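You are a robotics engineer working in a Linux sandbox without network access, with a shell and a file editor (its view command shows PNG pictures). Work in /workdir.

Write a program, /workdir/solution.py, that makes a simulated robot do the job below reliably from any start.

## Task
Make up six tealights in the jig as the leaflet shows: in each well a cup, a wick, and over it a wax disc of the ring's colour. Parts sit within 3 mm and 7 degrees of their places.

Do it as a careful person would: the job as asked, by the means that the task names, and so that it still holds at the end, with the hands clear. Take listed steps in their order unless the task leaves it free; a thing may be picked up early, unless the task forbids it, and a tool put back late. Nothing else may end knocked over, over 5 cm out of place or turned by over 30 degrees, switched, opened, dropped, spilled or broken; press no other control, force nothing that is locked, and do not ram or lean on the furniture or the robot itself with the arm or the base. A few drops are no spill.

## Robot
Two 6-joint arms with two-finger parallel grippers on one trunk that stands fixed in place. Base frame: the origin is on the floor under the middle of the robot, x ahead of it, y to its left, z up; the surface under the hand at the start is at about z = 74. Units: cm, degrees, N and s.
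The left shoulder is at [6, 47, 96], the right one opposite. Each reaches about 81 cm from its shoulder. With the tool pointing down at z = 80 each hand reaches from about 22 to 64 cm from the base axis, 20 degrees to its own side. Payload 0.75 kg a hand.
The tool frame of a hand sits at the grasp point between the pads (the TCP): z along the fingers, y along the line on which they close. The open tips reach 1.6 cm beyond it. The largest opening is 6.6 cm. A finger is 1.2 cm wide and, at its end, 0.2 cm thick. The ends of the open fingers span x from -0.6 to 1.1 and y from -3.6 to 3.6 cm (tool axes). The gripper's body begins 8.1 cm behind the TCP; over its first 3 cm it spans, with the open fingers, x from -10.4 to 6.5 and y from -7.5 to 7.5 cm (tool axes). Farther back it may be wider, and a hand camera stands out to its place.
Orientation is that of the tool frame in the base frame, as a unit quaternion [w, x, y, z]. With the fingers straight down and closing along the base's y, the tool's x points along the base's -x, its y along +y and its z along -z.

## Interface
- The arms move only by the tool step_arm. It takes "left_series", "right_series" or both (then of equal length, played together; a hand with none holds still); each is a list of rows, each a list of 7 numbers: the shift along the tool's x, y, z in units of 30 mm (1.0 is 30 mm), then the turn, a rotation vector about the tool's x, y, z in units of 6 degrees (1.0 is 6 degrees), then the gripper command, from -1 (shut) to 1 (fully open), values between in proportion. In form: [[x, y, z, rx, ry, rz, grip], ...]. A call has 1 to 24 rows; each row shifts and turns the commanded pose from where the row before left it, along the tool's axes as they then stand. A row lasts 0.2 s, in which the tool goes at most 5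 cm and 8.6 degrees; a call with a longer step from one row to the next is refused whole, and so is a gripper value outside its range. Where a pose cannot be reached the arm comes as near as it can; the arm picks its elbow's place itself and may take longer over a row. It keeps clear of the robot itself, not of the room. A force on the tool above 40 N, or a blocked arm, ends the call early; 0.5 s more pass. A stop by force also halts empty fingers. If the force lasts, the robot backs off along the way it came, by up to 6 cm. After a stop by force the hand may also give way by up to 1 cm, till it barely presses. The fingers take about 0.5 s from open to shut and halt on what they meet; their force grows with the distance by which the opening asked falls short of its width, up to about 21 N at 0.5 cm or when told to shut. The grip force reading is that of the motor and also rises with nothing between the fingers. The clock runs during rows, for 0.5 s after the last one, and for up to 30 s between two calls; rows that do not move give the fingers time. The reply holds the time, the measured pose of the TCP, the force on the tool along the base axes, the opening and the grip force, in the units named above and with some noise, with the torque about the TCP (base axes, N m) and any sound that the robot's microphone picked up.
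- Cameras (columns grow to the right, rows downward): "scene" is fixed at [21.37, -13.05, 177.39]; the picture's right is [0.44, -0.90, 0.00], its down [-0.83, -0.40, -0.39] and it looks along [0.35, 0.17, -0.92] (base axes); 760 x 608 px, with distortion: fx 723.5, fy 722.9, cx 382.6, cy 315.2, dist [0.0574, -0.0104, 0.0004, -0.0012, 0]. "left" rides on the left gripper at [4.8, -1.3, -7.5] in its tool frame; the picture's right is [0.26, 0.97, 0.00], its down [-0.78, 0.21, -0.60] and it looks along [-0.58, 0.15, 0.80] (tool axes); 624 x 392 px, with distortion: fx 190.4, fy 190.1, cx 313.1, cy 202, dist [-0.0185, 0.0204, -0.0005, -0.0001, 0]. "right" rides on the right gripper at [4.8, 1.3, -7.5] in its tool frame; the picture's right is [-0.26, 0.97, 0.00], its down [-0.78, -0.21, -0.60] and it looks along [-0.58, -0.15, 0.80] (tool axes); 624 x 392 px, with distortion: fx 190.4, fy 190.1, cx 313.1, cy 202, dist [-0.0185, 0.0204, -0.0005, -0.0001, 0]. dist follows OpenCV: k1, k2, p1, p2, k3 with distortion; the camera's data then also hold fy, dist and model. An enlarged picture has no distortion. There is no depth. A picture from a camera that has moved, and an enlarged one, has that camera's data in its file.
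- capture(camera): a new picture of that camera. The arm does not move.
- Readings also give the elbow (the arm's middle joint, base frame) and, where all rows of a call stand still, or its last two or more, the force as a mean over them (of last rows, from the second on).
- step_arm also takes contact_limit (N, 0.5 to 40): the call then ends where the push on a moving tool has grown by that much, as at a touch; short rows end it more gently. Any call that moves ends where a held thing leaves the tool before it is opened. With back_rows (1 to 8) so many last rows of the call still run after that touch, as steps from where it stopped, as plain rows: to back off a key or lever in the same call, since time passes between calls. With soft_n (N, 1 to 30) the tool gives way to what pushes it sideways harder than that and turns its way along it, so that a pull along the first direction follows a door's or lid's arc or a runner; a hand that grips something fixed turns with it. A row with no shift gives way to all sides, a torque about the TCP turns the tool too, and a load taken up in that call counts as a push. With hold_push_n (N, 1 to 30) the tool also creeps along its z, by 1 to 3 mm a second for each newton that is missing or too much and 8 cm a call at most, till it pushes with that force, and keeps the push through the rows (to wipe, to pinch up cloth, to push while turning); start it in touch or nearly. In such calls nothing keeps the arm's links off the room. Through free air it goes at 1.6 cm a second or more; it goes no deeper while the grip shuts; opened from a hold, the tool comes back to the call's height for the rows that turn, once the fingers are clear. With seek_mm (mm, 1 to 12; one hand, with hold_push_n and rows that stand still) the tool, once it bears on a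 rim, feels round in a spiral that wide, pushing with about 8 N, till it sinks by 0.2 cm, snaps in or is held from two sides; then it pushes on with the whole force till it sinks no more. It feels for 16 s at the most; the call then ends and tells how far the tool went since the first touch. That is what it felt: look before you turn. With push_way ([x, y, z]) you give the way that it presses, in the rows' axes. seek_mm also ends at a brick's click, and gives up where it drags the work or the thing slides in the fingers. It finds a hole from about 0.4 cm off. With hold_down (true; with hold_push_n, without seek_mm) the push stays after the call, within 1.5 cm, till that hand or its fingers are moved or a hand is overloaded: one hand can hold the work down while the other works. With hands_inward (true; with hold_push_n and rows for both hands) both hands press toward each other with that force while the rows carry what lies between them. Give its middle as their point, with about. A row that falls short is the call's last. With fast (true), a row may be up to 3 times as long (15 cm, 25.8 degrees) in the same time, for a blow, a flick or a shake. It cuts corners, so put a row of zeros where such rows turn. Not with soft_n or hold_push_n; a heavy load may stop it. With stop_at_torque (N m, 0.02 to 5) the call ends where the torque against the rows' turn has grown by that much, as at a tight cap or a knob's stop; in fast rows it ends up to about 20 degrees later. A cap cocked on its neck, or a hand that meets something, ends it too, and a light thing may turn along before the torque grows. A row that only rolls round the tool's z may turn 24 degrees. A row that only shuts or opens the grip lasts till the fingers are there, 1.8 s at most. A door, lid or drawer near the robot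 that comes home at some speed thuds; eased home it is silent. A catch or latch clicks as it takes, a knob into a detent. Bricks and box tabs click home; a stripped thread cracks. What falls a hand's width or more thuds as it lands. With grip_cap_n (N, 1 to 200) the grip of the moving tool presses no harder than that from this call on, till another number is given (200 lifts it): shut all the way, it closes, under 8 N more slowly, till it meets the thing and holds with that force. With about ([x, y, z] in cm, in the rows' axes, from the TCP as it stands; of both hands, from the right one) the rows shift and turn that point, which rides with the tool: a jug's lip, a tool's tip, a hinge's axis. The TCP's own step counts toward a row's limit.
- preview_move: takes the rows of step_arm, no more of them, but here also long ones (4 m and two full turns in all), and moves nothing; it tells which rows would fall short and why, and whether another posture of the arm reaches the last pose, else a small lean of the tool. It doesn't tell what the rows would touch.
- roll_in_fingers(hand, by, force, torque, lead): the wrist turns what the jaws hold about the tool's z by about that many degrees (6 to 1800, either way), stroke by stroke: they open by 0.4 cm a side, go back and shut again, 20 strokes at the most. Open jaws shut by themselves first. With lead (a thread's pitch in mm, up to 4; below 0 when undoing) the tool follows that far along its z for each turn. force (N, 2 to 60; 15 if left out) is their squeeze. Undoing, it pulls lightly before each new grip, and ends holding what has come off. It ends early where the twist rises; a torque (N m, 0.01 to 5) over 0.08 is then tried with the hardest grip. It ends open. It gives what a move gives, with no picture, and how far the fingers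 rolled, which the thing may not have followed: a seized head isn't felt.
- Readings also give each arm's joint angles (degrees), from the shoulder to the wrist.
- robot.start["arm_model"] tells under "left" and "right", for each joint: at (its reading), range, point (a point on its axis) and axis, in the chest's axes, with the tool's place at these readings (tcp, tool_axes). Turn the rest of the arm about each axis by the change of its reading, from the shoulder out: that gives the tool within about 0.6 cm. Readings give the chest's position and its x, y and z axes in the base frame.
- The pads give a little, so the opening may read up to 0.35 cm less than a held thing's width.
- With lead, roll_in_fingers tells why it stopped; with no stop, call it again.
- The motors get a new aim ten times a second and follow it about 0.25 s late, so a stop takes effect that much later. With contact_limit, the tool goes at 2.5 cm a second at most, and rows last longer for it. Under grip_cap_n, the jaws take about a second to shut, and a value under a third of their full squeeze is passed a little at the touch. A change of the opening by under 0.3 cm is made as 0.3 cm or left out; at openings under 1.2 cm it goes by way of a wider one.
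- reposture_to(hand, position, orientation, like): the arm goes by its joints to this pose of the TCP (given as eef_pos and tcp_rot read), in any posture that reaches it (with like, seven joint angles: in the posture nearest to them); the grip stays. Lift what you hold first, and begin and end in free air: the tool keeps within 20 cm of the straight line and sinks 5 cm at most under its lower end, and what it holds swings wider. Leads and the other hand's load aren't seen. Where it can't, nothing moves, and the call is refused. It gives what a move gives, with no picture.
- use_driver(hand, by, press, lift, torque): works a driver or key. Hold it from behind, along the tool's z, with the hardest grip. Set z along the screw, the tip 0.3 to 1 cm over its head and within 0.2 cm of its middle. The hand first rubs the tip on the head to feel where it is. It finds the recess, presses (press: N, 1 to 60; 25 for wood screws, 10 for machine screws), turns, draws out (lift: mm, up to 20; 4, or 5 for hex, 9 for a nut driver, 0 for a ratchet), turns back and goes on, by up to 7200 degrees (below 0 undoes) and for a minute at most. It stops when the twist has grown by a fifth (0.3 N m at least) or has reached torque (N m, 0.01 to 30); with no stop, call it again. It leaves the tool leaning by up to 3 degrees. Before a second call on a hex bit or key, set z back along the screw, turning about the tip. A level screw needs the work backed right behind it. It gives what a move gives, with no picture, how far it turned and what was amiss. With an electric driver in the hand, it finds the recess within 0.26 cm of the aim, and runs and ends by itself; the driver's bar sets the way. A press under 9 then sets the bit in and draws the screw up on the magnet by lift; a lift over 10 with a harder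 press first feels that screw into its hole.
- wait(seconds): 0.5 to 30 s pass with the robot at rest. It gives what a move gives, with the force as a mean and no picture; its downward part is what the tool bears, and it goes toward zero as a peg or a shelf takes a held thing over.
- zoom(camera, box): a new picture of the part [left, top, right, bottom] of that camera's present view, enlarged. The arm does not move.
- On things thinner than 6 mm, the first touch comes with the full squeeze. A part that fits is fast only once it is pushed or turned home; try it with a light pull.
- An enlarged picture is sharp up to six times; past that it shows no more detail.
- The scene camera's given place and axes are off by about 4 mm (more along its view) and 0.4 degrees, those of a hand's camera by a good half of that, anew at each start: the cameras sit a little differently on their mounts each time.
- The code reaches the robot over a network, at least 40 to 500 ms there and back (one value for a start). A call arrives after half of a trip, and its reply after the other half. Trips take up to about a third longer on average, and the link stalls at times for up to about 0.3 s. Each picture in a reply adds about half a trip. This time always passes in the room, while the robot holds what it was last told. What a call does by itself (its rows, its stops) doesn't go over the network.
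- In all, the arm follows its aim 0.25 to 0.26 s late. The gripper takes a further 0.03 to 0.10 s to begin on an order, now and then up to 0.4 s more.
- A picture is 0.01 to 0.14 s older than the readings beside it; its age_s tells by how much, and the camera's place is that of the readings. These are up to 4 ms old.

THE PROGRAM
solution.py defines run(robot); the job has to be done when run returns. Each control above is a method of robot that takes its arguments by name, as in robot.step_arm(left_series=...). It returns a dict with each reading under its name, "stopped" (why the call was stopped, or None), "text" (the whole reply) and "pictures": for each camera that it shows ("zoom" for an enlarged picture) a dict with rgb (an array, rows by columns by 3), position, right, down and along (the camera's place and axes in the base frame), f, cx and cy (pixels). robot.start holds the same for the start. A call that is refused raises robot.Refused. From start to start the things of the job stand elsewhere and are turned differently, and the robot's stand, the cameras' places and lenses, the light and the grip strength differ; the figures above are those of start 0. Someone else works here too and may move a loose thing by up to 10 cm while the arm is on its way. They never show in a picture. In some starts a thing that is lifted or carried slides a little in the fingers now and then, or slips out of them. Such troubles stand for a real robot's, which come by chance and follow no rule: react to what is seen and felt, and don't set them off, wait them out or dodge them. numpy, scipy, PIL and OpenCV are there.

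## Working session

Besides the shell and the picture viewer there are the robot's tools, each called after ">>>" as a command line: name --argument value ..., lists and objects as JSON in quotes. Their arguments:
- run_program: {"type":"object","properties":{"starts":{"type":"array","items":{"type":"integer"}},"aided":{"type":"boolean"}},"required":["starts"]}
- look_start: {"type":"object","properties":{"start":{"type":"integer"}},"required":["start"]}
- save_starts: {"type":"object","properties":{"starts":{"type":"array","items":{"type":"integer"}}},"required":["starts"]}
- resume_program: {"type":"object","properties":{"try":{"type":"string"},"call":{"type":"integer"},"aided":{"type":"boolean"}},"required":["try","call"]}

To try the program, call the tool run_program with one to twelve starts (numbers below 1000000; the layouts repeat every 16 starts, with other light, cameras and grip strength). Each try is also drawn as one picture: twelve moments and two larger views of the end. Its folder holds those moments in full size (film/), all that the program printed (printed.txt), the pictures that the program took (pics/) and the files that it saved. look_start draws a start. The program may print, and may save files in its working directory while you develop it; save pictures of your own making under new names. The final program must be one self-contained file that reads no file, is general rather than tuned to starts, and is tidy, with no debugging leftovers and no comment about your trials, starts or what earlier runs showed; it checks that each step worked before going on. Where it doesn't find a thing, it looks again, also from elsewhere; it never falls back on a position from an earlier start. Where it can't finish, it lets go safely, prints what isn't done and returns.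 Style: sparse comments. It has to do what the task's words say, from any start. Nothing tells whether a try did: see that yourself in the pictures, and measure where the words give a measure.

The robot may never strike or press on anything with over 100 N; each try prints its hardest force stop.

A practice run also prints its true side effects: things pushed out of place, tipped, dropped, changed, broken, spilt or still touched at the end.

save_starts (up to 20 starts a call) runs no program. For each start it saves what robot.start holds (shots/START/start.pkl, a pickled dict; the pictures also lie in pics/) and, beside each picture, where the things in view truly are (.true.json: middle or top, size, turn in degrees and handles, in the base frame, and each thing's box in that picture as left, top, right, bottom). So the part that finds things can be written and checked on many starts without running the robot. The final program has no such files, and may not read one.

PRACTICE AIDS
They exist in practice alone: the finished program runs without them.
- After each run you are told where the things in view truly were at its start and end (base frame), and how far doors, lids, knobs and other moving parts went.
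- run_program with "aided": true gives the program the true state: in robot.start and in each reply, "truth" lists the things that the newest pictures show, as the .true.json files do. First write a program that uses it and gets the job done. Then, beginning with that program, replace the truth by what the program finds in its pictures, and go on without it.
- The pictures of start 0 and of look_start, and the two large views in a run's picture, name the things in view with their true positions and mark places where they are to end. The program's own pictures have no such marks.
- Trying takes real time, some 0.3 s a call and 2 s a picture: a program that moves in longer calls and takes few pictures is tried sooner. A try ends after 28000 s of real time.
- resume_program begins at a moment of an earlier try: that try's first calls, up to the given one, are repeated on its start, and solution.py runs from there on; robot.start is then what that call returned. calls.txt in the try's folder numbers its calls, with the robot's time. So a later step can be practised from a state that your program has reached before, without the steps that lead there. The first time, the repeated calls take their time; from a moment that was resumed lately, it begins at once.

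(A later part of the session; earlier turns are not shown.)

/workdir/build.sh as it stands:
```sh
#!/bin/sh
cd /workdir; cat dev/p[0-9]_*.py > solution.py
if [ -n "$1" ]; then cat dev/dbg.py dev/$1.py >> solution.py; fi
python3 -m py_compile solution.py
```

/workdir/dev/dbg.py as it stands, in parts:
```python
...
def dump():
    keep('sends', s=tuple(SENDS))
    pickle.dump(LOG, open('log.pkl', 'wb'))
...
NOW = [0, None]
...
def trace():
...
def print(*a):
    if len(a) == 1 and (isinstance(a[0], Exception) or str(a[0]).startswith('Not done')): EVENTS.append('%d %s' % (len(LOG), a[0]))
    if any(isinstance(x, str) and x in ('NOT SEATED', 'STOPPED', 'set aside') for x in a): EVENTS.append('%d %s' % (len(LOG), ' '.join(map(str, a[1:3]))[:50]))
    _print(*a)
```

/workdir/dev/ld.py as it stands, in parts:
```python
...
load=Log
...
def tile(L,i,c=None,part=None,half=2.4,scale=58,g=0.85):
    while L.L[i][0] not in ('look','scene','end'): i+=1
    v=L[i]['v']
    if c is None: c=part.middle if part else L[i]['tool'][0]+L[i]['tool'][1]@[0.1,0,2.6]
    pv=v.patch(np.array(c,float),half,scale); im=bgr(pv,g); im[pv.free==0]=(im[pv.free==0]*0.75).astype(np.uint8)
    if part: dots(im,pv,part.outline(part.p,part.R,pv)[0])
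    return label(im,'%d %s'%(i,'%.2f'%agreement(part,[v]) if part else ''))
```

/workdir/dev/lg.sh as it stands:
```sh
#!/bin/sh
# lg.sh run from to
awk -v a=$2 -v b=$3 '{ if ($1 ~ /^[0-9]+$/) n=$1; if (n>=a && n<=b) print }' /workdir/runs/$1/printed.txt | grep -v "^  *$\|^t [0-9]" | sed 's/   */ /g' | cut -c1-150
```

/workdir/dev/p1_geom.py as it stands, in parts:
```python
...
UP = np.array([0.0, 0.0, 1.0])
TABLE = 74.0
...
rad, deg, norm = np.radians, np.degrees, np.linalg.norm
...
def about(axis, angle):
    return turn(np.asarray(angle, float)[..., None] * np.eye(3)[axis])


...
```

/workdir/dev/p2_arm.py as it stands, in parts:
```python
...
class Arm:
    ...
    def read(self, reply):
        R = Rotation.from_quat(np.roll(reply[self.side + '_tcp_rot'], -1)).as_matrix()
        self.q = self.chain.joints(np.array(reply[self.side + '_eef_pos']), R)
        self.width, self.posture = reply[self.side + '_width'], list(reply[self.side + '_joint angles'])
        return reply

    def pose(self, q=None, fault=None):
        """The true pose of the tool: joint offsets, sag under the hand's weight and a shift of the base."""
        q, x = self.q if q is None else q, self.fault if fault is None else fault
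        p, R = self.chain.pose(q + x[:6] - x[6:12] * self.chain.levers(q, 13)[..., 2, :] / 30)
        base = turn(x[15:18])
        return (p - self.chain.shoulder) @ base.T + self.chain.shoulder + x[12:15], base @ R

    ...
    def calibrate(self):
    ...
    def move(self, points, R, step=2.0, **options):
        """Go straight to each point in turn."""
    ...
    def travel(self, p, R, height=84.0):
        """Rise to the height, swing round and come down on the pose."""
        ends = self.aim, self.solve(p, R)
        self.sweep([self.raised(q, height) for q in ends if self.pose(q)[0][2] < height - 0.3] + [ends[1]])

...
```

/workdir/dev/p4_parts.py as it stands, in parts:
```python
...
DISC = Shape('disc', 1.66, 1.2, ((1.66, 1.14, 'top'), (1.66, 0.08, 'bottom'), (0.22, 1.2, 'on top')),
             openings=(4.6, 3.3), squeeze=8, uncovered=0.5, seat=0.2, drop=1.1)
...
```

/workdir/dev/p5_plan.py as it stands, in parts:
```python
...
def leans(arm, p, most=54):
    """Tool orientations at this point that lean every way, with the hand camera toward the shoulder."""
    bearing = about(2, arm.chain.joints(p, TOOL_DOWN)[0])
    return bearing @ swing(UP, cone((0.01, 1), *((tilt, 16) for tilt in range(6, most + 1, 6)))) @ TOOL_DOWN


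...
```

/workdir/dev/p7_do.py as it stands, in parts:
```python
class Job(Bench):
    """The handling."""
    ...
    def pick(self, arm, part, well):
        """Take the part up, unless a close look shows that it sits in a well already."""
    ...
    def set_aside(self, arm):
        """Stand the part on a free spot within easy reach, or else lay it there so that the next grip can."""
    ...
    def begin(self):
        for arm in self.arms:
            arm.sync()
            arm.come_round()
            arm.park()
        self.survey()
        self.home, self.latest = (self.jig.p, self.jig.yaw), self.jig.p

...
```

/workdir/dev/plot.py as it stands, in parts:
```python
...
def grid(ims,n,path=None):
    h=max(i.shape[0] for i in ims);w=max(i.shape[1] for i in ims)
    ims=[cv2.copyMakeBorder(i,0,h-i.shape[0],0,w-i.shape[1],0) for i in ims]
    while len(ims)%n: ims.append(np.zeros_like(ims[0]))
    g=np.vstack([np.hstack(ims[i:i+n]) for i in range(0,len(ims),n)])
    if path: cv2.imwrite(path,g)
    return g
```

```bash
cd /workdir && sh dev/lg.sh 024_start3 440 900 | grep -v "jig d\|settle True\| grasp " | cut -c1-110 | head -100
```

```text
 457 1726 survey [34.82 -1.11 76.2 ] -1.14 [0, 1, 6] [0, 1, 6]
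 459 1762 ident <wick [33.57 14.47 74.72] t100@11 s0.71> hover -0.00
 461 1767 ident <wick [33.56 14.45 74.65] t100@11 s0.71> hover -0.08
 463 1781 held [ 1.31 -0. 2.16] beta 68 d [-0.02 -0. 0.04] 0.4 deg s0.55 w 0.14
 466 1807 ident <wick [32.97 14.84 73.94] t1@49 s0.79> hover -0.07
 467 1807 set aside
 468 1816 ident <wick [33.05 14.87 74. ] t3@69 s0.71> hover -0.04
 470 1818 ident <wick [33.06 14.88 74.04] t3@91 s0.66> hover 0.00
 472 1831 held [ 0.13 -0.04 3.65] beta 1 d [-0.01 -0.04 0.01] 0.1 deg s0.64 w 0.12
 475 1836 held [ 0.12 -0.04 3.66] beta 1 d [-0.01 -0. 0. ] 0.0 deg s0.82 w 0.12
 476 1850 settle False [ 1.01 -0.67 0.54] (0.04, 0.08)
 478 1858 SEATED 5 <wick [41.58 1.96 75.7 ] t4@152 s0.69> off [ 0.04 -0.04 0.06]
 480 1870 ident <cdisc [ 48.8 -28.34 75.08] t9@-116 s0.92> hover -0.07
 482 1873 ident <cdisc [ 48.74 -28.3 74.99] t9@-105 s0.87> hover -0.16
 484 1888 held [-0.12 0.05 2.21] beta 8 d [0.04 0.05 0.02] 0.3 deg s0.46 w 3.33
 489 1898 held [-0.11 0.06 2.22] beta 8 d [0.01 0.01 0.01] 0.2 deg s0.49 w 3.33
 490 1898 SEATED 0 <wick [28.12 -4.3 75.59] t1@-26 s0.57> off [ 0.02 -0.01 -0.06]
 493 1926 SEATED 0 <cdisc [28.18 -4.29 75.71] t0@2 s0.56> off [ 0.06 0. -0.04]
 495 1930 ident <rdisc [ 49.11 -21.24 74.9 ] t8@-99 s0.91> hover -0.24
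 497 1933 ident <rdisc [ 49.07 -21.38 75.06] t4@-110 s0.88> hover 0.05
the disc is not in the fingers as it was
 499 1961 settle False [-0.02 0.49 0.91] (0.3, 0.08, 4)
 501 1970 ident <rdisc [ 34.38 -16.96 74.03] t6@-119 s0.83> hover -0.14
 502 1970 set aside
 505 1980 ident <rdisc [ 34.3 -16.86 74. ] t10@-85 s0.89> hover -0.28
 507 1982 ident <rdisc [ 34.37 -16.86 74.06] t11@-104 s0.88> hover -0.25
 509 1993 held [-0.1 0.05 2.18] beta 8 d [0.08 0.05 0.03] 0.3 deg s0.38 w 3.38
 514 2002 held [-0.09 0.06 2.2 ] beta 8 d [0.01 0. 0.02] 0.1 deg s0.35 w 3.38
 515 2002 SEATED 4 <wick [41.5 -4.51 75.67] t0@168 s0.59> off [ 0.06 0.01 -0.01]
 518 2028 NOT SEATED 4 <rdisc [41.43 -4.52 75.78] t0@-97 s-0.03> off [-0. -0.01 -0. ]
no disc there
 539 2039 survey [34.83 -1.11 76.2 ] -1.14 [0, 0, 5] [0, 0, 5]
 541 2077 ident <gdisc [ 55.61 -31.28 74.9 ] t10@-117 s0.92> hover -0.29
 543 2079 ident <gdisc [ 55.65 -31.29 74.96] t11@-132 s0.89> hover -0.26
 545 2091 held [-0.08 0.04 2.2 ] beta 8 d [0.1 0.04 0.07] 0.4 deg s0.29 w 3.31
 550 2101 held [-0.06 0.05 2.23] beta 8 d [0.01 0.01 0.03] 0.1 deg s0.36 w 3.31
 551 2101 SEATED 2 <wick [34.83 -4.34 75.67] t0@-58 s0.60> off [ 0.06 -0.03 0.02]
 552 2113 settle False [-1.68 -1.96 -0.17] (0.04, 0.1)
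 554 2131 NOT SEATED 2 <gdisc [34.71 -4.3 75.77] t0@162 s0.00> off [-0.07 0.02 0.02]
no disc there
 575 2139 survey [34.83 -1.11 76.2 ] -1.14 [0, 0, 5] [0, 0, 5]
 578 2178 NOT SEATED 2 <gdisc [34.78 -4.29 75.76] t0@144 s-0.03> off [-0.03 0.02 0.01]
no disc there
 599 2187 survey [34.83 -1.11 76.2 ] -1.14 [0, 0, 4] [0, 0, 5]
 602 2225 NOT SEATED 2 <gdisc [34.81 -4.15 75.85] t0@84 s0.06> off [0.01 0.16 0.1 ]
 603 2225 ident <gdisc [34.76 -4.03 76.65] t12@-80 s0.45> hover 0.75
 604 2233 set aside TAMP
 606 2237 NOT SEATED 2 <gdisc [34.73 -4.34 75.74] t0@-163 s0.01> off [-0.08 -0.03 -0.01]
 607 2237 ident <gdisc [34.7 -4.71 76.72] t15@76 s0.58> hover 0.74
 609 2239 ident <gdisc [34.95 -3.87 76.28] t19@-119 s0.55> hover 0.19
 611 2242 ident <gdisc [34.58 -4.73 76.81] t15@59 s0.61> hover 0.83
the disc is not in the fingers as it was
 615 2273 ident <gdisc [ 34.55 -16.96 74.14] t2@-151 s0.76> hover 0.08
 616 2273 set aside
 619 2282 ident <gdisc [ 34.57 -16.78 74.01] t9@-85 s0.84> hover -0.25
 621 2285 ident <gdisc [ 34.65 -16.79 74.09] t10@-109 s0.84> hover -0.19
 623 2297 held [-0.24 0.05 2.15] beta 7 d [-0.07 0.05 -0.01] 0.3 deg s0.23 w 3.38
 628 2306 held [-0.3 0.03 2.13] beta 7 d [-0.06 -0.02 -0.01] 0.4 deg s0.35 w 3.38
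 629 2306 NOT SEATED 2 <wick [34.76 -4.17 75.71] t0@-124 s0.30> off [-0.04 0.11 0.05]
the wick no longer stands in its place
 632 2325 ident <gdisc [ 34.26 -16.8 74.09] t5@-115 s0.76> hover -0.06
 633 2325 set aside
 637 2337 SEATED 2 <wick [34.76 -4.39 75.66] t0@-51 s0.60> off [-0.04 -0.08 0.01]
 639 2341 ident <gdisc [ 34.18 -16.74 74.09] t9@-77 s0.86> hover -0.16
 641 2344 ident <gdisc [ 34.28 -16.71 74.07] t10@-105 s0.83> hover -0.22
 643 2355 held [-0.09 0.05 2.25] beta 8 d [0.04 0.05 0.03] 0.2 deg s0.28 w 3.33
the disc is not in the fingers as it was
 650 2384 ident <gdisc [ 34.48 -16.91 74.05] t6@-96 s0.72> hover -0.11
 651 2384 set aside
 654 2394 ident <gdisc [ 34.42 -16.81 74.05] t10@-84 s0.84> hover -0.22
 656 2396 ident <gdisc [ 34.5 -16.81 74.11] t11@-107 s0.83> hover -0.20
 658 2407 held [-0.22 0.04 2.26] beta 8 d [0.06 0.04 0.06] 0.1 deg s0.33 w 3.29
 663 2416 held [-0.22 0.03 2.28] beta 8 d [ 0.01 -0. 0.02] 0.1 deg s0.37 w 3.29
 664 2416 SEATED 2 <wick [34.77 -4.39 75.72] t0@-42 s0.62> off [-0.02 -0.09 0.04]
 665 2429 settle False [ 0.52 0.34 -0.17] (0.04, 0.1)
 667 2447 NOT SEATED 2 <gdisc [34.72 -4.38 75.77] t0@-138 s0.00> off [-0.08 -0.07 -0.01]
no disc there
 688 2455 survey [34.83 -1.11 76.2 ] -1.14 [0, 0, 4] [0, 0, 5]
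 691 2494 NOT SEATED 4 <rdisc [41.45 -4.53 75.81] t0@-31 s0.05> off [ 0.03 -0.02 0.06]
 692 2494 ident <rdisc [41.53 -4.71 76.41] t17@112 s0.60> hover 0.37
 693 2504 set aside TAMP
 695 2508 NOT SEATED 4 <rdisc [41.44 -4.48 75.8 ] t0@44 s-0.02> off [0.02 0.03 0.05]
 696 2508 ident <rdisc [41.43 -4.73 76.54] t14@111 s0.64> hover 0.60
 698 2510 ident <rdisc [41.41 -4.85 76.55] t16@103 s0.61> hover 0.54
 700 2514 ident <rdisc [41.34 -5. 76.87] t17@94 s0.62> hover 0.83
 702 2524 held [0.31 0.04 2.25] beta 15 d [-0.03 0.04 -0.03] 0.4 deg s0.54 w 3.29
 707 2532 held [0.32 0.03 2.25] beta 14 d [ 0.01 -0. -0.01] 0.6 deg s0.52 w 3.29
 708 2532 NOT SEATED 4 <wick [41.41 -4.5 75.65] t1@36 s-0.12> off [ 0.02 0.02 -0.04]
the wick no longer stands in its place
 711 2555 ident <rdisc [ 34.6 -16.78 74.13] t2@-153 s0.85> hover 0.07
 712 2555 set aside
 732 2560 survey [34.83 -1.11 76.2 ] -1.14 [0, 1, 4] [0, 1, 5]
no wick there
 754 2604 survey [34.83 -1.11 76.2 ] -1.13 [0, 1, 4] [0, 1, 5]
 756 2640 ident <wick [ 42.86 -31.31 75.53] t81@88 s0.60> hover 0.06
 758 2644 ident <wick [ 43.12 -25.45 75.28] t105@-91 s0.60> hover -0.22
 760 2648 ident <wick [ 42.88 -31.11 75.28] t95@87 s0.60> hover -0.20
 762 2652 ident <wick [ 43.11 -25.51 75.64] t117@-91 s0.63> hover 0.09
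the wick is not in the fingers as it was
no wick there
```

```bash
cd /workdir && cat > /tmp/a.py <<'E'
exec(open('/workdir/dev/ld.py').read())
L=load('024_start3')
c4=[41.45,-4.5,76.8]; c2=[34.8,-4.3,76.8]
ims=[tile(L,504,part=L[505]['part']),tile(L,506,part=L[507]['part']),tile(L,508,part=L[509]['part']),tile(L,513,part=L[514]['part']),tile(L,516,c4,half=2.8,scale=50),tile(L,517,c4,half=2.8,scale=50),
tile(L,540,part=L[541]['part']),tile(L,542,part=L[543]['part']),tile(L,544,part=L[545]['part']),tile(L,549,part=L[550]['part']),tile(L,552,c2,half=2.8,scale=50),tile(L,553,c2,half=2.8,scale=50)]
grid(ims,6,'/tmp/a.png')
E
python3 /tmp/a.py
```

```text
(no output)
```

View /tmp/a.png

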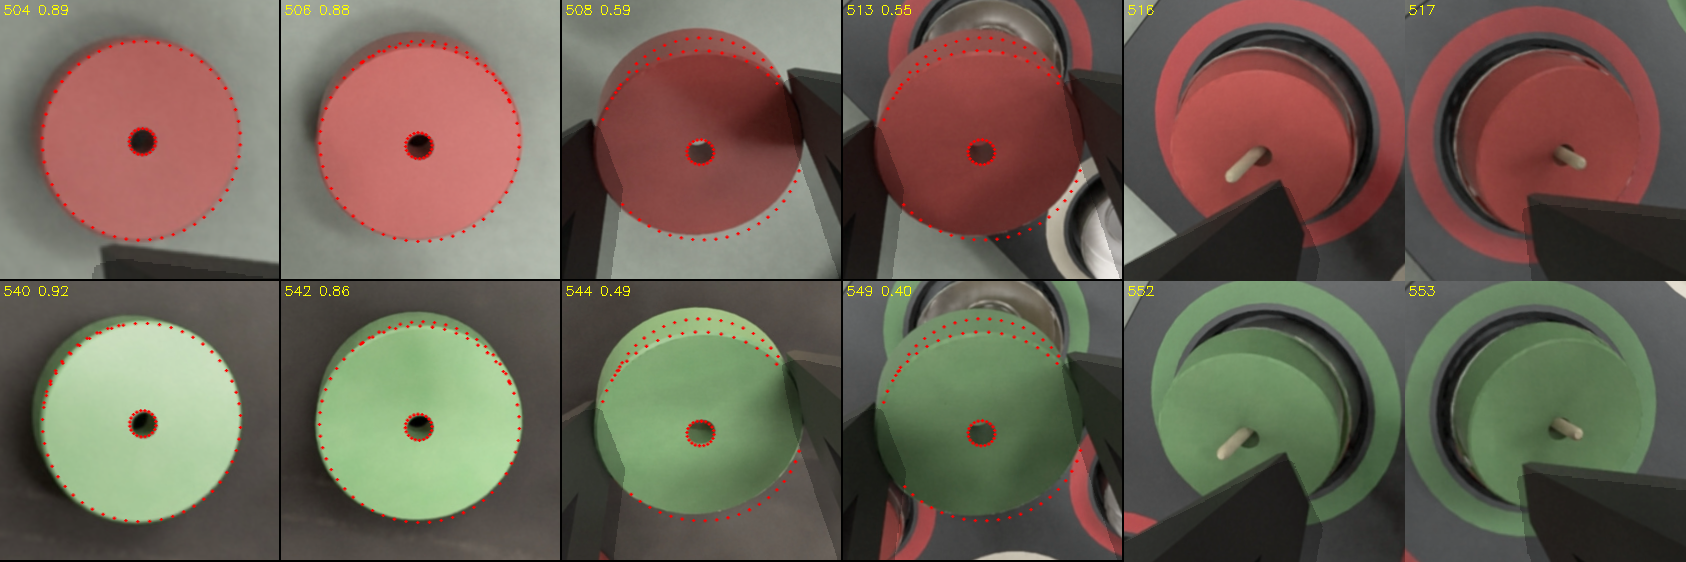

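```bash
cd /workdir && sh dev/lg.sh 024_start3 273 280 | grep grasp; sh dev/lg.sh 024_start3 346 353 | grep grasp; cat > /tmp/a.py <<'E'
exec(open('/workdir/dev/ld.py').read())
L=load('024_start3')
print([(i,L.L[i][0]) for i in range(351,358)], [ (i,L[i]['loose'][:1]) for i in (375,397,419)])
c=[67,11,74.6]
ims=[tile(L,273,part=L[278]['part']),tile(L,277,part=L[278]['part']),tile(L,279,half=3.5,scale=40),tile(L,282,[66,36.5,74.6],half=4.6,scale=30),tile(L,307,part=L[308]['part']),tile(L,316),
tile(L,346,part=L[351]['part']),tile(L,350,part=L[351]['part']),tile(L,352,half=3.5,scale=40),tile(L,355,c,half=4.6,scale=30),tile(L,376,c,half=4.6,scale=30),tile(L,398,c,half=4.6,scale=30)]
grid(ims,6,'/tmp/a.png')
E
python3 /tmp/a.py
```

```text
 275 1127 grasp left tilt 12 beta 97 [-1.44 0. 1.33] q [ -8. 21. -44. -7. 55. 86.] room [-0.01]
 277 1132 grasp left tilt 36 beta 75 [ 1.39 -0. 1.94] q [ 2. 16. -41. -39. 62. -68.] room [0.01]
 279 1143 grasp left tilt 32 beta 75 [ 1.39 -0. 1.94] q [ 1. 19. -44. -36. 60. -71.] room [-0.09]
 348 1441 grasp left tilt 39 beta 105 [-1.41 -0. 1.19] q [ -35. 13. -36. 28. 32. -136.] room [-0.33]
 350 1449 grasp left tilt 30 beta 112 [-1.64 -0. 0.93] q [ -32. 11. -28. 7. 41. -118.] room [-0.33]
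 352 1452 grasp left tilt 31 beta 112 [-1.64 -0. 0.93] q [ -32. 9. -24. 4. 42. -116.] room [-0.29]
[(351, 'ident'), (352, 'look'), (353, 'look'), (354, 'look'), (355, 'scene'), (356, 'scene'), (357, 'scene')] [(375, [<wick [68.64 11.61 75.36] t114@-116 s0.73>]), (397, [<wick [41.5  12.71 74.73] t97@2 s0.60>]), (419, [<wick [68.14 12.23 74.72] t102@169 s0.59>])]
```

View /tmp/a.png

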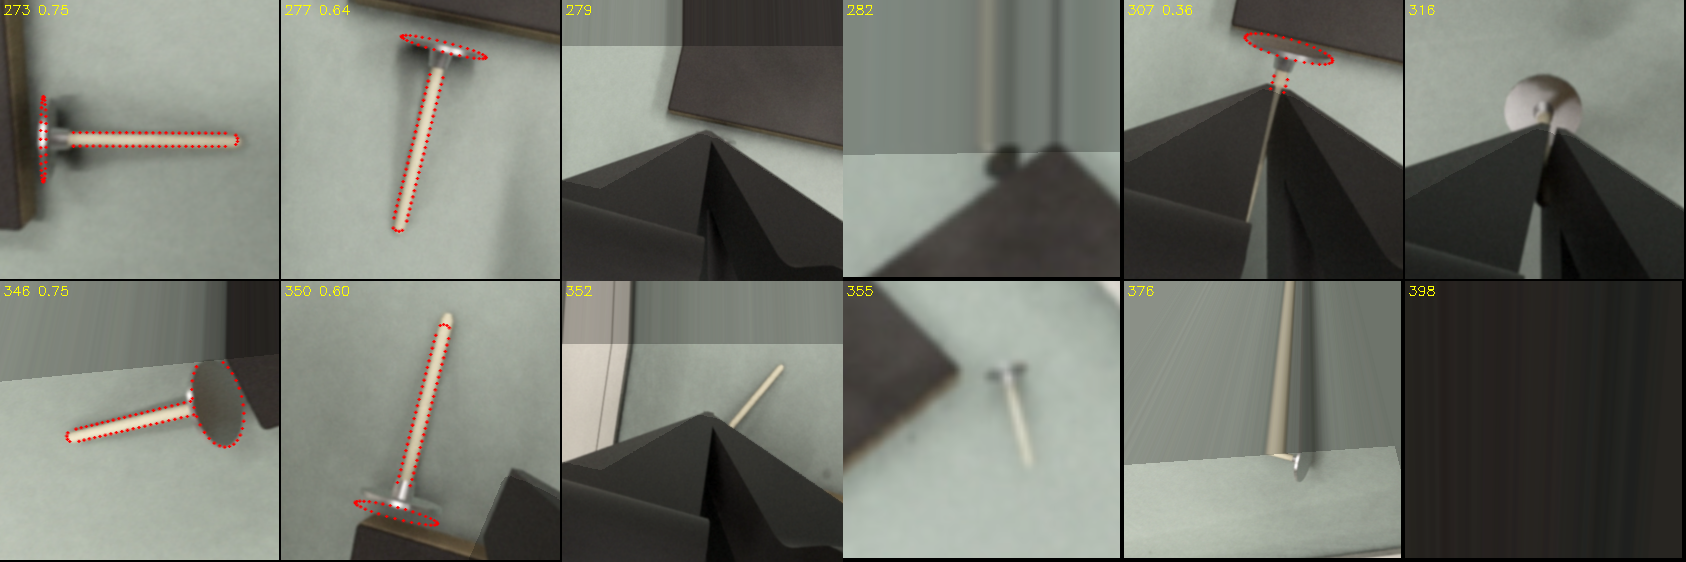

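```bash
cd /workdir && cat > dev/e16.py <<'E'
def run(robot):
  try:
    job=Job(robot); trace()
    job.begin()
    arm=job.arms[1]
    job.calibrate(arm,10)
    spot=np.array([36,-16,TABLE])
    base=leans(arm,spot)[0]
    arm.opening=1.4
    for axis,a in ((1,0),(1,20),(1,40),(1,-20),(1,-35),(0,25),(0,-25),(1,0)):
        R=base@about(axis,rad(a))
        p=spot-1.6*R[:,2]
        arm.travel(p+3*UP,R,80)
        arm.move([p+UP,p-0.6*UP],R,0.6,learn=False)
        t,Rt=arm.pose()
        print('TOUCH',axis,a,'tip middle z %.2f'%((t+1.6*Rt[:,2])[2]-TABLE),'x z',Rt[2,0].round(2),'y z',Rt[2,1].round(2),NOW[1]['right_ft_force'])
        arm.move(p+3*UP,R,1.2,learn=False)
    DISC.squeeze=200
    part=min([p for p in job.loose if p.shape is DISC],key=lambda p:norm(p.p-arm.chain.shoulder)); job.loose.remove(part)
    job.pick(arm,part,0); print(NOW[1]['right_grasp_force'])
    job.set_aside(arm)
    print(' '*1500)
  finally: dump()
E
./build.sh e16
```

```text
(no output)
```

>>> run_program --starts '[4]'

```text
start 4: the program crashed; ended at 276 s after 96 calls; force stops 0; side effects: none; picture: runs/032_start4/film.png
truly, at the start (base frame, cm): tealight jig middle [46.2, -2.8, 75.1], turned -2.0 degrees; tealight cup middle [48.0, 40.9, 75.4], turned 144.0 degrees; wick middle [68.6, 37.9, 75.7], turned 162.0 degrees; cream wax disc middle [54.7, -23.2, 75.5], turned -88.0 degrees; tealight cup middle [47.3, 29.0, 75.6], turned 90.0 degrees; wick middle [62.8, 16.6, 75.7], turned 167.0 degrees; red wax disc middle [46.2, -17.4, 75.5], turned -167.0 degrees; tealight cup middle [47.3, 22.0, 75.6], turned 90.0 degrees; wick middle [59.3, 34.1, 76.6], turned 164.0 degrees; green wax disc middle [58.7, -30.1, 75.5], turned 114.0 degrees; tealight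 cup middle [64.2, 34.3, 75.6], turned 73.0 degrees; wick middle [62.5, -25.5, 76.6], turned -175.0 degrees; red wax disc middle [67.3, -32.3, 75.5], turned -131.0 degrees; tealight cup middle [60.0, 28.1, 75.6], turned -16.0 degrees; wick middle [48.8, -29.6, 76.6], turned -155.0 degrees; green wax disc middle [52.6, -14.8, 75.5], turned 112.0 degrees
truly, at the end (base frame, cm): tealight jig middle [46.2, -2.8, 75.1], turned -2.0 degrees; tealight cup middle [48.0, 40.9, 75.4], turned 144.0 degrees; wick middle [68.6, 37.9, 75.7], turned 162.0 degrees; cream wax disc middle [54.7, -23.2, 75.5], turned -88.0 degrees; tealight cup middle [47.3, 29.0, 75.6], turned 90.0 degrees; wick middle [62.8, 16.6, 75.7], turned 167.0 degrees; red wax disc middle [46.2, -17.4, 75.5], turned -167.0 degrees; tealight cup middle [47.3, 22.0, 75.6], turned 90.0 degrees; wick middle [59.3, 34.1, 76.6], turned 164.0 degrees; green wax disc middle [58.7, -30.1, 75.5], turned 114.0 degrees; tealight cup middle [64.2, 34.3, 75.6], turned 73.0 degrees; wick middle [62.5, -25.5, 76.6], turned -175.0 degrees; red wax disc middle [67.3, -32.3, 75.5], turned -131.0 degrees; tealight cup middle [60.0, 28.1, 75.6], turned -16.0 degrees; wick middle [48.8, -29.6, 76.6], turned -155.0 degrees; green wax disc middle [52.6, -14.8, 75.5], turned 112.0 degrees
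  21     9 survey [45.81 -2.84 76.2 ] -1.80 [6, 6, 6] [6, 6, 6]
  24    45 cal right 1 [ 48.  37. -54.  -0.  61.  -0.] rms mm 0.00 deg 0.00
  25    50 cal right 2 [ 38.  49. -87.  46.  27. -89.] rms mm 0.06 deg 0.02
  26    58 cal right 3 [ 55.  49. -87. -39.  27.  87.] rms mm 0.10 deg 0.03
  27    67 cal right 4 [ 43.  21. -23.   9.  87. -95.] rms mm 0.08 deg 0.03
  28    77 cal right 5 [ 49.  20. -22.  -3.  87.  91.] rms mm 0.08 deg 0.03
  29    81 cal right 6 [ 39.  47. -79.  30.  35.  62.] rms mm 0.13 deg 0.05
  30    91 cal right 7 [ 53.  47. -80. -23.  34. -65.] rms mm 0.14 deg 0.04
  31    96 cal right 8 [ 29.  27. -46.  41.  73. -76.] rms mm 0.13 deg 0.04
  32   104 cal right 9 [ 63.  28. -48. -35.  71.  74.] rms mm 0.13 deg 0.04
  33   112 cal right 10 [ 63.  28. -48. -35.  71. -61.] rms mm 0.13 deg 0.06
TOUCH 1 0 tip middle z 0.04 x z -0.0 y z -0.0 [-7.9, -8.8, 19.8]
TOUCH 1 20 tip middle z 0.12 x z 0.35 y z 0.0 [-12.0, -12.6, 16.9]
TOUCH 1 40 tip middle z 0.18 x z 0.64 y z 0.01 [-13.1, -13.3, 13.6]
TOUCH 1 -20 tip middle z 0.32 x z -0.35 y z 0.0 [-16.7, -17.1, 28.4]
TOUCH 1 -35 tip middle z 3.76 x z -0.62 y z 0.09 [-4.5, -5.4, 2.1]
TOUCH 0 25 tip middle z 10.71 x z 0.88 y z 0.36 [-4.9, -5.6, 4.1]
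TOUCH 0 -25 tip middle z 12.99 x z 0.89 y z 0.46 [12.0, -4.8, 6.9]
TOUCH 1 0 tip middle z 12.54 x z 0.89 y z 0.42 [-5.1, -5.1, 3.7]
Traceback (most recent call last):
  File "solution.py", line 1653, in run
    job.pick(arm,part,0); print(NOW[1]['right_grasp_force'])
    ~~~~~~~~^^^^^^^^^^^^
  File "solution.py", line 1310, in pick
    part = self.identify(part, views)
  File "solution.py", line 1567, in g
    r = f(self, *a, **k); after(self, r, *a, **k); return r
  File "solution.py", line 1171, in identify
    raise Lost(f'no {shape.name} there')
<run_path>.Lost: no disc there
```

```bash
cd /workdir && cat runs/032*/printed.txt | grep -v "^ *$" | tail -24 | cut -c1-160
```

```text
  33   112 cal right 10 [ 63.  28. -48. -35.  71. -61.] rms mm 0.13 deg 0.06
TOUCH 1 0 tip middle z 0.04 x z -0.0 y z -0.0 [-7.9, -8.8, 19.8]
TOUCH 1 20 tip middle z 0.12 x z 0.35 y z 0.0 [-12.0, -12.6, 16.9]
TOUCH 1 40 tip middle z 0.18 x z 0.64 y z 0.01 [-13.1, -13.3, 13.6]
TOUCH 1 -20 tip middle z 0.32 x z -0.35 y z 0.0 [-16.7, -17.1, 28.4]
TOUCH 1 -35 tip middle z 3.76 x z -0.62 y z 0.09 [-4.5, -5.4, 2.1]
TOUCH 0 25 tip middle z 10.71 x z 0.88 y z 0.36 [-4.9, -5.6, 4.1]
TOUCH 0 -25 tip middle z 12.99 x z 0.89 y z 0.46 [12.0, -4.8, 6.9]
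TOUCH 1 0 tip middle z 12.54 x z 0.89 y z 0.42 [-5.1, -5.1, 3.7]
Traceback (most recent call last):
  File "solution.py", line 1653, in run
    job.pick(arm,part,0); print(NOW[1]['right_grasp_force'])
    ~~~~~~~~^^^^^^^^^^^^
  File "solution.py", line 1310, in pick
    part = self.identify(part, views)
  File "solution.py", line 1567, in g
    r = f(self, *a, **k); after(self, r, *a, **k); return r
  File "solution.py", line 1171, in identify
    raise Lost(f'no {shape.name} there')
<run_path>.Lost: no disc there
```

```bash
cd /workdir && ls && cat build.sh && wc -l dev/p*.py dev/dbg.py && cat dev/p1_geom.py dev/p2_arm.py
```

```text
__pycache__
build.sh
dev
pics
runs
shots
solution.py
start0
#!/bin/sh
cd /workdir; cat dev/p[0-9]_*.py > solution.py
if [ -n "$1" ]; then cat dev/dbg.py dev/$1.py >> solution.py; fi
python3 -m py_compile solution.py
  118 dev/p1_geom.py
  207 dev/p2_arm.py
  204 dev/p3_see.py
  208 dev/p4_parts.py
  251 dev/p5_plan.py
  219 dev/p6_job.py
  337 dev/p7_do.py
   25 dev/plot.py
   89 dev/dbg.py
 1658 total
"""Make up six tealights in the jig: cups, then wicks, then wax discs. Lengths are in cm."""
from dataclasses import dataclass, replace
from itertools import product

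import cv2
import numpy as np
from scipy.optimize import least_squares
from scipy.spatial.transform import Rotation

UP = np.array([0.0, 0.0, 1.0])
TABLE = 74.0
TOOL_DOWN = np.diag([-1.0, 1.0, -1.0])
rad, deg, norm = np.radians, np.degrees, np.linalg.norm


# ---------------------------------------------------------------- geometry

def unit(v):
    v = np.asarray(v, float)
    return v / np.maximum(norm(v, axis=-1, keepdims=True), 1e-9)


def dot(a, b):
    return (a * b).sum(-1)


def turn(v):
    v = np.asarray(v, float)
    return Rotation.from_rotvec(v.reshape(-1, 3)).as_matrix().reshape(v.shape + (3,))


def about(axis, angle):
    return turn(np.asarray(angle, float)[..., None] * np.eye(3)[axis])


def rotvec(R):
    return Rotation.from_matrix(R).as_rotvec()


def angle_between(a, b):
    return deg(np.arccos(np.clip(dot(unit(a), unit(b)), -1, 1)))


def wrap(a):
    return (a + np.pi) % (2 * np.pi) - np.pi


def heading(a):
    a = np.asarray(a, float)
    return np.stack([np.cos(a), np.sin(a), 0 * a], -1)


def swing(a, b):
    """The shortest rotation that takes direction a to direction b."""
    return turn(unit(np.cross(a, b)) * rad(angle_between(a, b))[..., None])


def basis(n):
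    u = unit(np.cross(n, [0.6, 0.48, 0.64]))
    return u, np.cross(n, u)


class Chain:
    """Waist, shoulder, elbow, forearm roll, wrist pitch and tool roll of one arm."""

    def __init__(self, model, chest):
        point = np.array(model['point']) + chest
        self.shoulder = point[1]
        self.upper = norm(point[3] - point[1])
        self.fore = norm(point[5] - point[3])
        self.hand = norm(np.array(model['tcp']) + chest - point[5])
        rise = np.arcsin((point[3, 2] - point[1, 2]) / self.upper)
        self.lowest = rise + rad(model['at'][1] - model['range'][1][1])

    def links(self, q):
        waist = about(2, q[..., 0])
        elbow = self.shoulder + self.upper * (waist @ about(1, -q[..., 1]))[..., 0]
        fore = waist @ about(1, -q[..., 1] - q[..., 2])
        wrist = elbow + self.fore * fore[..., 0]
        rolled = fore @ about(0, q[..., 3])
        R = rolled @ about(1, q[..., 4] + np.pi / 2) @ about(2, q[..., 5])
        axes = [waist[..., 2], -waist[..., 1], -waist[..., 1], fore[..., 0], rolled[..., 1], R[..., 2]]
        return elbow, wrist, wrist + self.hand * R[..., 2], R, axes

    def pose(self, q):
        return self.links(q)[2:4]

    def levers(self, q, behind):
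        """How a point so far behind the TCP moves with each joint."""
        elbow, wrist, tcp, R, axes = self.links(q)
        pivots = [self.shoulder, self.shoulder, elbow, wrist, wrist, wrist]
        return np.stack([np.cross(a, tcp - behind * R[..., 2] - o) for a, o in zip(axes, pivots)], -1)

    def joints(self, p, R):
        w = p - self.hand * R[..., 2] - self.shoulder
        a, b = self.upper, self.fore
        span = np.minimum(norm(w, axis=-1), a + b - 1e-6)
        q0 = np.arctan2(w[..., 1], w[..., 0])
        q1 = np.arcsin(w[..., 2] / norm(w, axis=-1)) + np.arccos(
            np.clip((a * a + span ** 2 - b * b) / (2 * a * span), -1, 1))
        q2 = -np.arccos(np.clip((span ** 2 - a * a - b * b) / (2 * a * b), -1, 1))
        M = np.swapaxes(about(2, q0) @ about(1, -q1 - q2), -1, -2) @ R
        q3 = np.arctan2(M[..., 1, 2], -M[..., 2, 2])
        q4 = np.arccos(np.clip(M[..., 0, 2], -1, 1))
        q5 = np.arctan2(M[..., 0, 1], -M[..., 0, 0])
        return np.stack([q0, q1, q2, q3, q4, q5], -1)

    def margin(self, q):
        """Degrees left before a joint limit, full stretch or the wrist's singularity."""
        d = deg(q)
        return np.min([d[..., 1] - deg(self.lowest), (-d[..., 2] - 14) / 2, (d[..., 2] + 160) / 2,
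                       (115 - abs(d[..., 3])) / 2, (d[..., 4] - 14) / 2, 124 - d[..., 4],
                       165 - abs(d[..., 5])], axis=0)

    def station(self, bearing, radius, height, roll=0):
        """The joint angles with the tool pointing down at this place about the shoulder."""
        p = self.shoulder * [1, 1, 0] + radius * heading(rad(bearing)) + height * UP
        return self.joints(p, about(2, rad(bearing)) @ TOOL_DOWN @ about(2, rad(roll)))


# ---------------------------------------------------------------- arms

# Cross-sections of a finger in the tool frame, from its tip back.
FINGER = np.array([[[x, y, z] for x in xs for y in ys] for z, xs, ys in (
    (1.6, (-0.6, 0.6), (0, 0.2)), (-4, (-1.7, 2.2), (0.2, 1.7)),
    (-4.1, (0, 2.4), (0.2, 2.9)), (-7, (-2.3, 3), (0.3, 3)))])


class Stopped(Exception):
    """A move ended early."""


class Arm:
    """One arm, with a fitted model of where its hand truly is and of the friction in its joints."""

    PRIOR = np.r_[rad([2.5] * 6), rad([0.1, 2, 2, 2, 2, 0.1]), [0.5] * 3, rad([0.3] * 3), [0.2] * 3, rad([0.3] * 3)]
    LAG = rad([[-0.17, -0.74, -0.1, -0.13, -0.3, -0.15], [0.17, 0.16, 0.56, 0.13, 0.15, 0.15]])
    LAG_PER_CM = rad([[0, 0.021, 0, 0.08, 0.04, 0], [0, 0.051, 0, 0.08, 0.04, 0]])

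    def __init__(self, robot, side):
        self.robot, self.side, self.outward = robot, side, 1 if side == 'left' else -1
        self.chain = Chain(robot.start['arm_model'][side], np.round(robot.start['chest position'], 1))
        self.fault, self.sightings = np.zeros(24), []
        self.extra_lag, self.way = np.zeros((2, 6)), np.zeros(6, int)
        self.read(robot.start)
        self.opening, self.aim, self.command, self.sent = 6.6, self.q, self.q, self.chain.pose(self.q)
        self.lens = robot.start['pictures'][side]
        p, R = self.chain.pose(self.q)
        self.mount = R.T @ (self.lens['position'] - p), R.T @ camera_axes(self.lens)

    def read(self, reply):
        R = Rotation.from_quat(np.roll(reply[self.side + '_tcp_rot'], -1)).as_matrix()
        self.q = self.chain.joints(np.array(reply[self.side + '_eef_pos']), R)
        self.width, self.posture = reply[self.side + '_width'], list(reply[self.side + '_joint angles'])
        return reply

    def pose(self, q=None, fault=None):
        """The true pose of the tool: joint offsets, sag under the hand's weight and a shift of the base."""
        q, x = self.q if q is None else q, self.fault if fault is None else fault
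        p, R = self.chain.pose(q + x[:6] - x[6:12] * self.chain.levers(q, 13)[..., 2, :] / 30)
        base = turn(x[15:18])
        return (p - self.chain.shoulder) @ base.T + self.chain.shoulder + x[12:15], base @ R

    def camera(self, q=None, fault=None):
        x = self.fault if fault is None else fault
        p, R = self.pose(q, x)
        return p + R @ (self.mount[0] + x[18:21]), R @ turn(x[21:24]) @ self.mount[1]

    def solve(self, p, R):
        """The readings at which the tool truly has this pose."""
        q = goal = self.chain.joints(p, R)
        for _ in range(4):
            q = q + wrap(goal - self.chain.joints(*self.pose(q)))
        return q

    def within_reach(self, p, R):
        """The point, drawn toward the shoulder as far as it takes to reach it."""
        points = p + np.arange(20)[:, None] * unit((self.chain.shoulder - p) * [1, 1, 0])
        return points[np.argmax(self.chain.margin(self.solve(points, np.tile(R, (20, 1, 1)))) > -2)]

    def calibrate(self):
        q, position, axes = (np.array(column) for column in zip(*self.sightings))

        def misfit(x):
            p, R = self.camera(q, x)
            spin = rotvec(R @ np.swapaxes(axes, 1, 2))
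            shift = p - position + np.cross(spin, 12 * axes[..., 2])
            return np.r_[shift.ravel() / 0.03, spin.ravel() / rad(0.08), x / self.PRIOR]

        self.fault = least_squares(misfit, self.fault, x_scale=self.PRIOR, loss='soft_l1', f_scale=2).x

    def look(self, points=None):
        """A hand-camera picture, enlarged on the given points."""
        box = frame(self.lens, *self.camera(), points)
        picture = self.robot.zoom(camera=self.side, box=box)['pictures']['zoom']
        R = camera_axes(picture) @ self.mount[1].T
        self.q = self.chain.joints(picture['position'] - R @ self.mount[0], R)
        view, (p, R) = View.of(picture, *self.camera()), self.pose()
        view.tool = p, R
        for side in (-1, 1):
            for piece in (FINGER[:2], FINGER[1:]):
                view = view.without(p + (piece.reshape(-1, 3) + [0, self.width / 2, 0]) * [1, side, 1] @ R.T, 0.06)
        return view

    def lag(self, q):
        """How far each joint trails its command, going down and going up."""
        return self.LAG + self.LAG_PER_CM * self.chain.levers(q, 13)[2] + self.extra_lag

    def sync(self):
        """Make the robot's commanded pose equal to the one kept here. Only for free air."""
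        command = self.q + self.lag(self.q).mean(0)
        p, R = self.chain.pose(command)
        orientation = np.roll(Rotation.from_matrix(R).as_quat(), 1)
        try:
            self.read(self.robot.reposture_to(hand=self.side, position=p.tolist(), orientation=orientation.tolist(),
                                              like=self.posture))
        except self.robot.Refused:
            return
        self.aim, self.command, self.sent = self.q, command, (p, R)

    def send(self, commands, **options):
        rows, (p, R) = [], self.sent
        for command in commands:
            there, turned = self.chain.pose(command)
            angle = max(norm(rotvec(R.T @ turned)), *abs(command - self.command))
            count = int(max(norm(there - p) / 4.6, deg(angle) / 8)) + 1
            for there, turned in zip(*self.chain.pose(np.linspace(self.command, command, count + 1)[1:])):
                shift, spin = np.round(R.T @ (there - p), 2), np.round(deg(rotvec(R.T @ turned)), 2)
                rows.append([*shift / 3, *spin / 6, self.opening / 3.3 - 1])
                p, R = p + R @ shift, R @ turn(rad(spin))
            self.command, self.sent = command, (p, R)
        for batch in np.array_split(np.array(rows), (len(rows) + 23) // 24):
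            reply = self.read(self.robot.step_arm(**{self.side + '_series': batch.tolist()}, **options))
            if reply['stopped']:
                self.aim, self.command, self.sent = self.q, self.q, self.chain.pose(self.q)
                raise Stopped(reply['stopped'])

    def follow(self, path, learn=True, **options):
        """Run through joint readings, leading each moving joint by its friction."""
        commands, start = [], self.q
        for q in path:
            moving, lag = abs(q - self.aim) > 1e-5, self.lag(q)
            self.way = np.where(moving, q > self.aim, self.way)
            lead = np.where(moving, lag[self.way, range(6)], lag.mean(0))
            if not commands:
                commands.append(self.aim + 0.7 * lead + 0.3 * lag.mean(0))
            commands.append(q + lead)
            self.aim = q
        self.send(commands + commands[-1:], **options)
        if learn:
            moved = moving & ((self.q - start) * (2 * self.way - 1) > rad(0.5))
            self.extra_lag[self.way, range(6)] += 0.25 * moved * np.clip(self.aim - self.q, -0.008, 0.008)

    def move(self, points, R, step=2.0, **options):
        """Go straight to each point in turn."""
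        path, (p0, R0) = [], self.pose(self.aim)
        for p in np.reshape(points, (-1, 3)):
            spin = rotvec(R @ R0.T)
            share = eased(max(norm(p - p0) / step, deg(norm(spin)) / (2.5 * step)))
            path.extend(self.solve(p0 + share * (p - p0), turn(share * spin) @ R0))
            p0, R0 = p, R
        self.follow(path, **options)

    def raised(self, q, height):
        """The joint angles with the shoulder lifted till the TCP is at least that high."""
        for _ in range(2):
            lift = np.maximum(height - self.pose(q)[0][..., 2], 0) / self.chain.levers(q, 0)[..., 2, 1]
            q = q + lift[..., None] * np.eye(6)[1]
        return q

    def sweep(self, stops, step=3.5):
        """Turn the joints evenly from stop to stop, without letting the tool dip."""
        path, start = [], self.aim
        for stop in stops:
            p, R = self.pose(np.linspace(start, stop, 20))
            length = norm(np.diff(p, axis=0), axis=1).sum()
            spin = deg(norm(rotvec(R[1:] @ np.swapaxes(R[:-1], 1, 2)), axis=1)).sum()
            share = eased(max(length / step, spin / (2 * step)))
            path.extend(self.raised(start + share * (stop - start), p[0, 2] + share[:, 0] * (p[-1, 2] - p[0, 2])))
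            start = stop
        self.follow(path)

    def travel(self, p, R, height=84.0):
        """Rise to the height, swing round and come down on the pose."""
        ends = self.aim, self.solve(p, R)
        self.sweep([self.raised(q, height) for q in ends if self.pose(q)[0][2] < height - 0.3] + [ends[1]])

    def settle(self, p, sideways=0.08, upward=0.12, tries=8, point=np.zeros(3)):
        """Nudge the joints till a point of the tool is at p. The shoulder sticks badly on its way up."""
        weight, push = 1 / np.array([sideways, sideways, upward]), np.zeros((2, 6))
        for attempt in range(tries + 1):
            tcp, R = self.pose()
            miss = (p - tcp - R @ point) * weight
            there = max(norm(miss[:2]), abs(miss[2])) < 1
            if there or attempt == tries:
                self.aim = self.q
                return there
            J = self.chain.levers(self.q, -point[2]) * weight[:, None]
            masks = [np.r_[mask, 0] for mask in np.ndindex(2, 2, 2, 2, 2) if 0 < sum(mask) < 4]
            steps = [mask * np.linalg.lstsq(J * mask, miss, rcond=None)[0] for mask in masks]
            step = min(steps, key=lambda s: norm(J @ s - miss) + 0.25 * np.count_nonzero(s) + 1.5 * (s[1] > 0)
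                       + 0.5 * deg(norm(s)))
            way, lag, self.aim = (step > 0).astype(int), self.lag(self.q), self.q + step
            self.send([self.aim + np.where(step, (lag + push)[way, range(6)], lag.mean(0))] * 2)
            short = (step != 0) * (self.aim - self.q)
            push[way, range(6)] += 0.6 * short + rad(0.04) * np.sign(step) * (short * step > 0.7 * step ** 2)

    def fingers(self, opening, force=200):
        self.opening = opening
        self.send([self.command] * 2, grip_cap_n=force)

    def park(self):
        self.travel(*self.pose(self.chain.station(-self.outward * 66, 22, 98)), 88)

    def come_round(self):
        """From far out to the side, fold in close to the base before swinging past the furniture there."""
        if self.outward * self.q[0] > rad(45):
            for bearing, radius, roll in ((90, 35, -90), (90, 11, -90), (0, 11, -90), (-20, 27, 0)):
                self.sweep([self.chain.station(self.outward * bearing, radius, 107, self.outward * roll)], 2.5)


def eased(count):
    """Shares of a way for about so many rows, slower at both ends."""
    t = np.linspace(0, 1, int(count * 1.25) + 3)[1:, None]
    return t - 0.6 * np.sin(2 * np.pi * t) / (2 * np.pi)
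```

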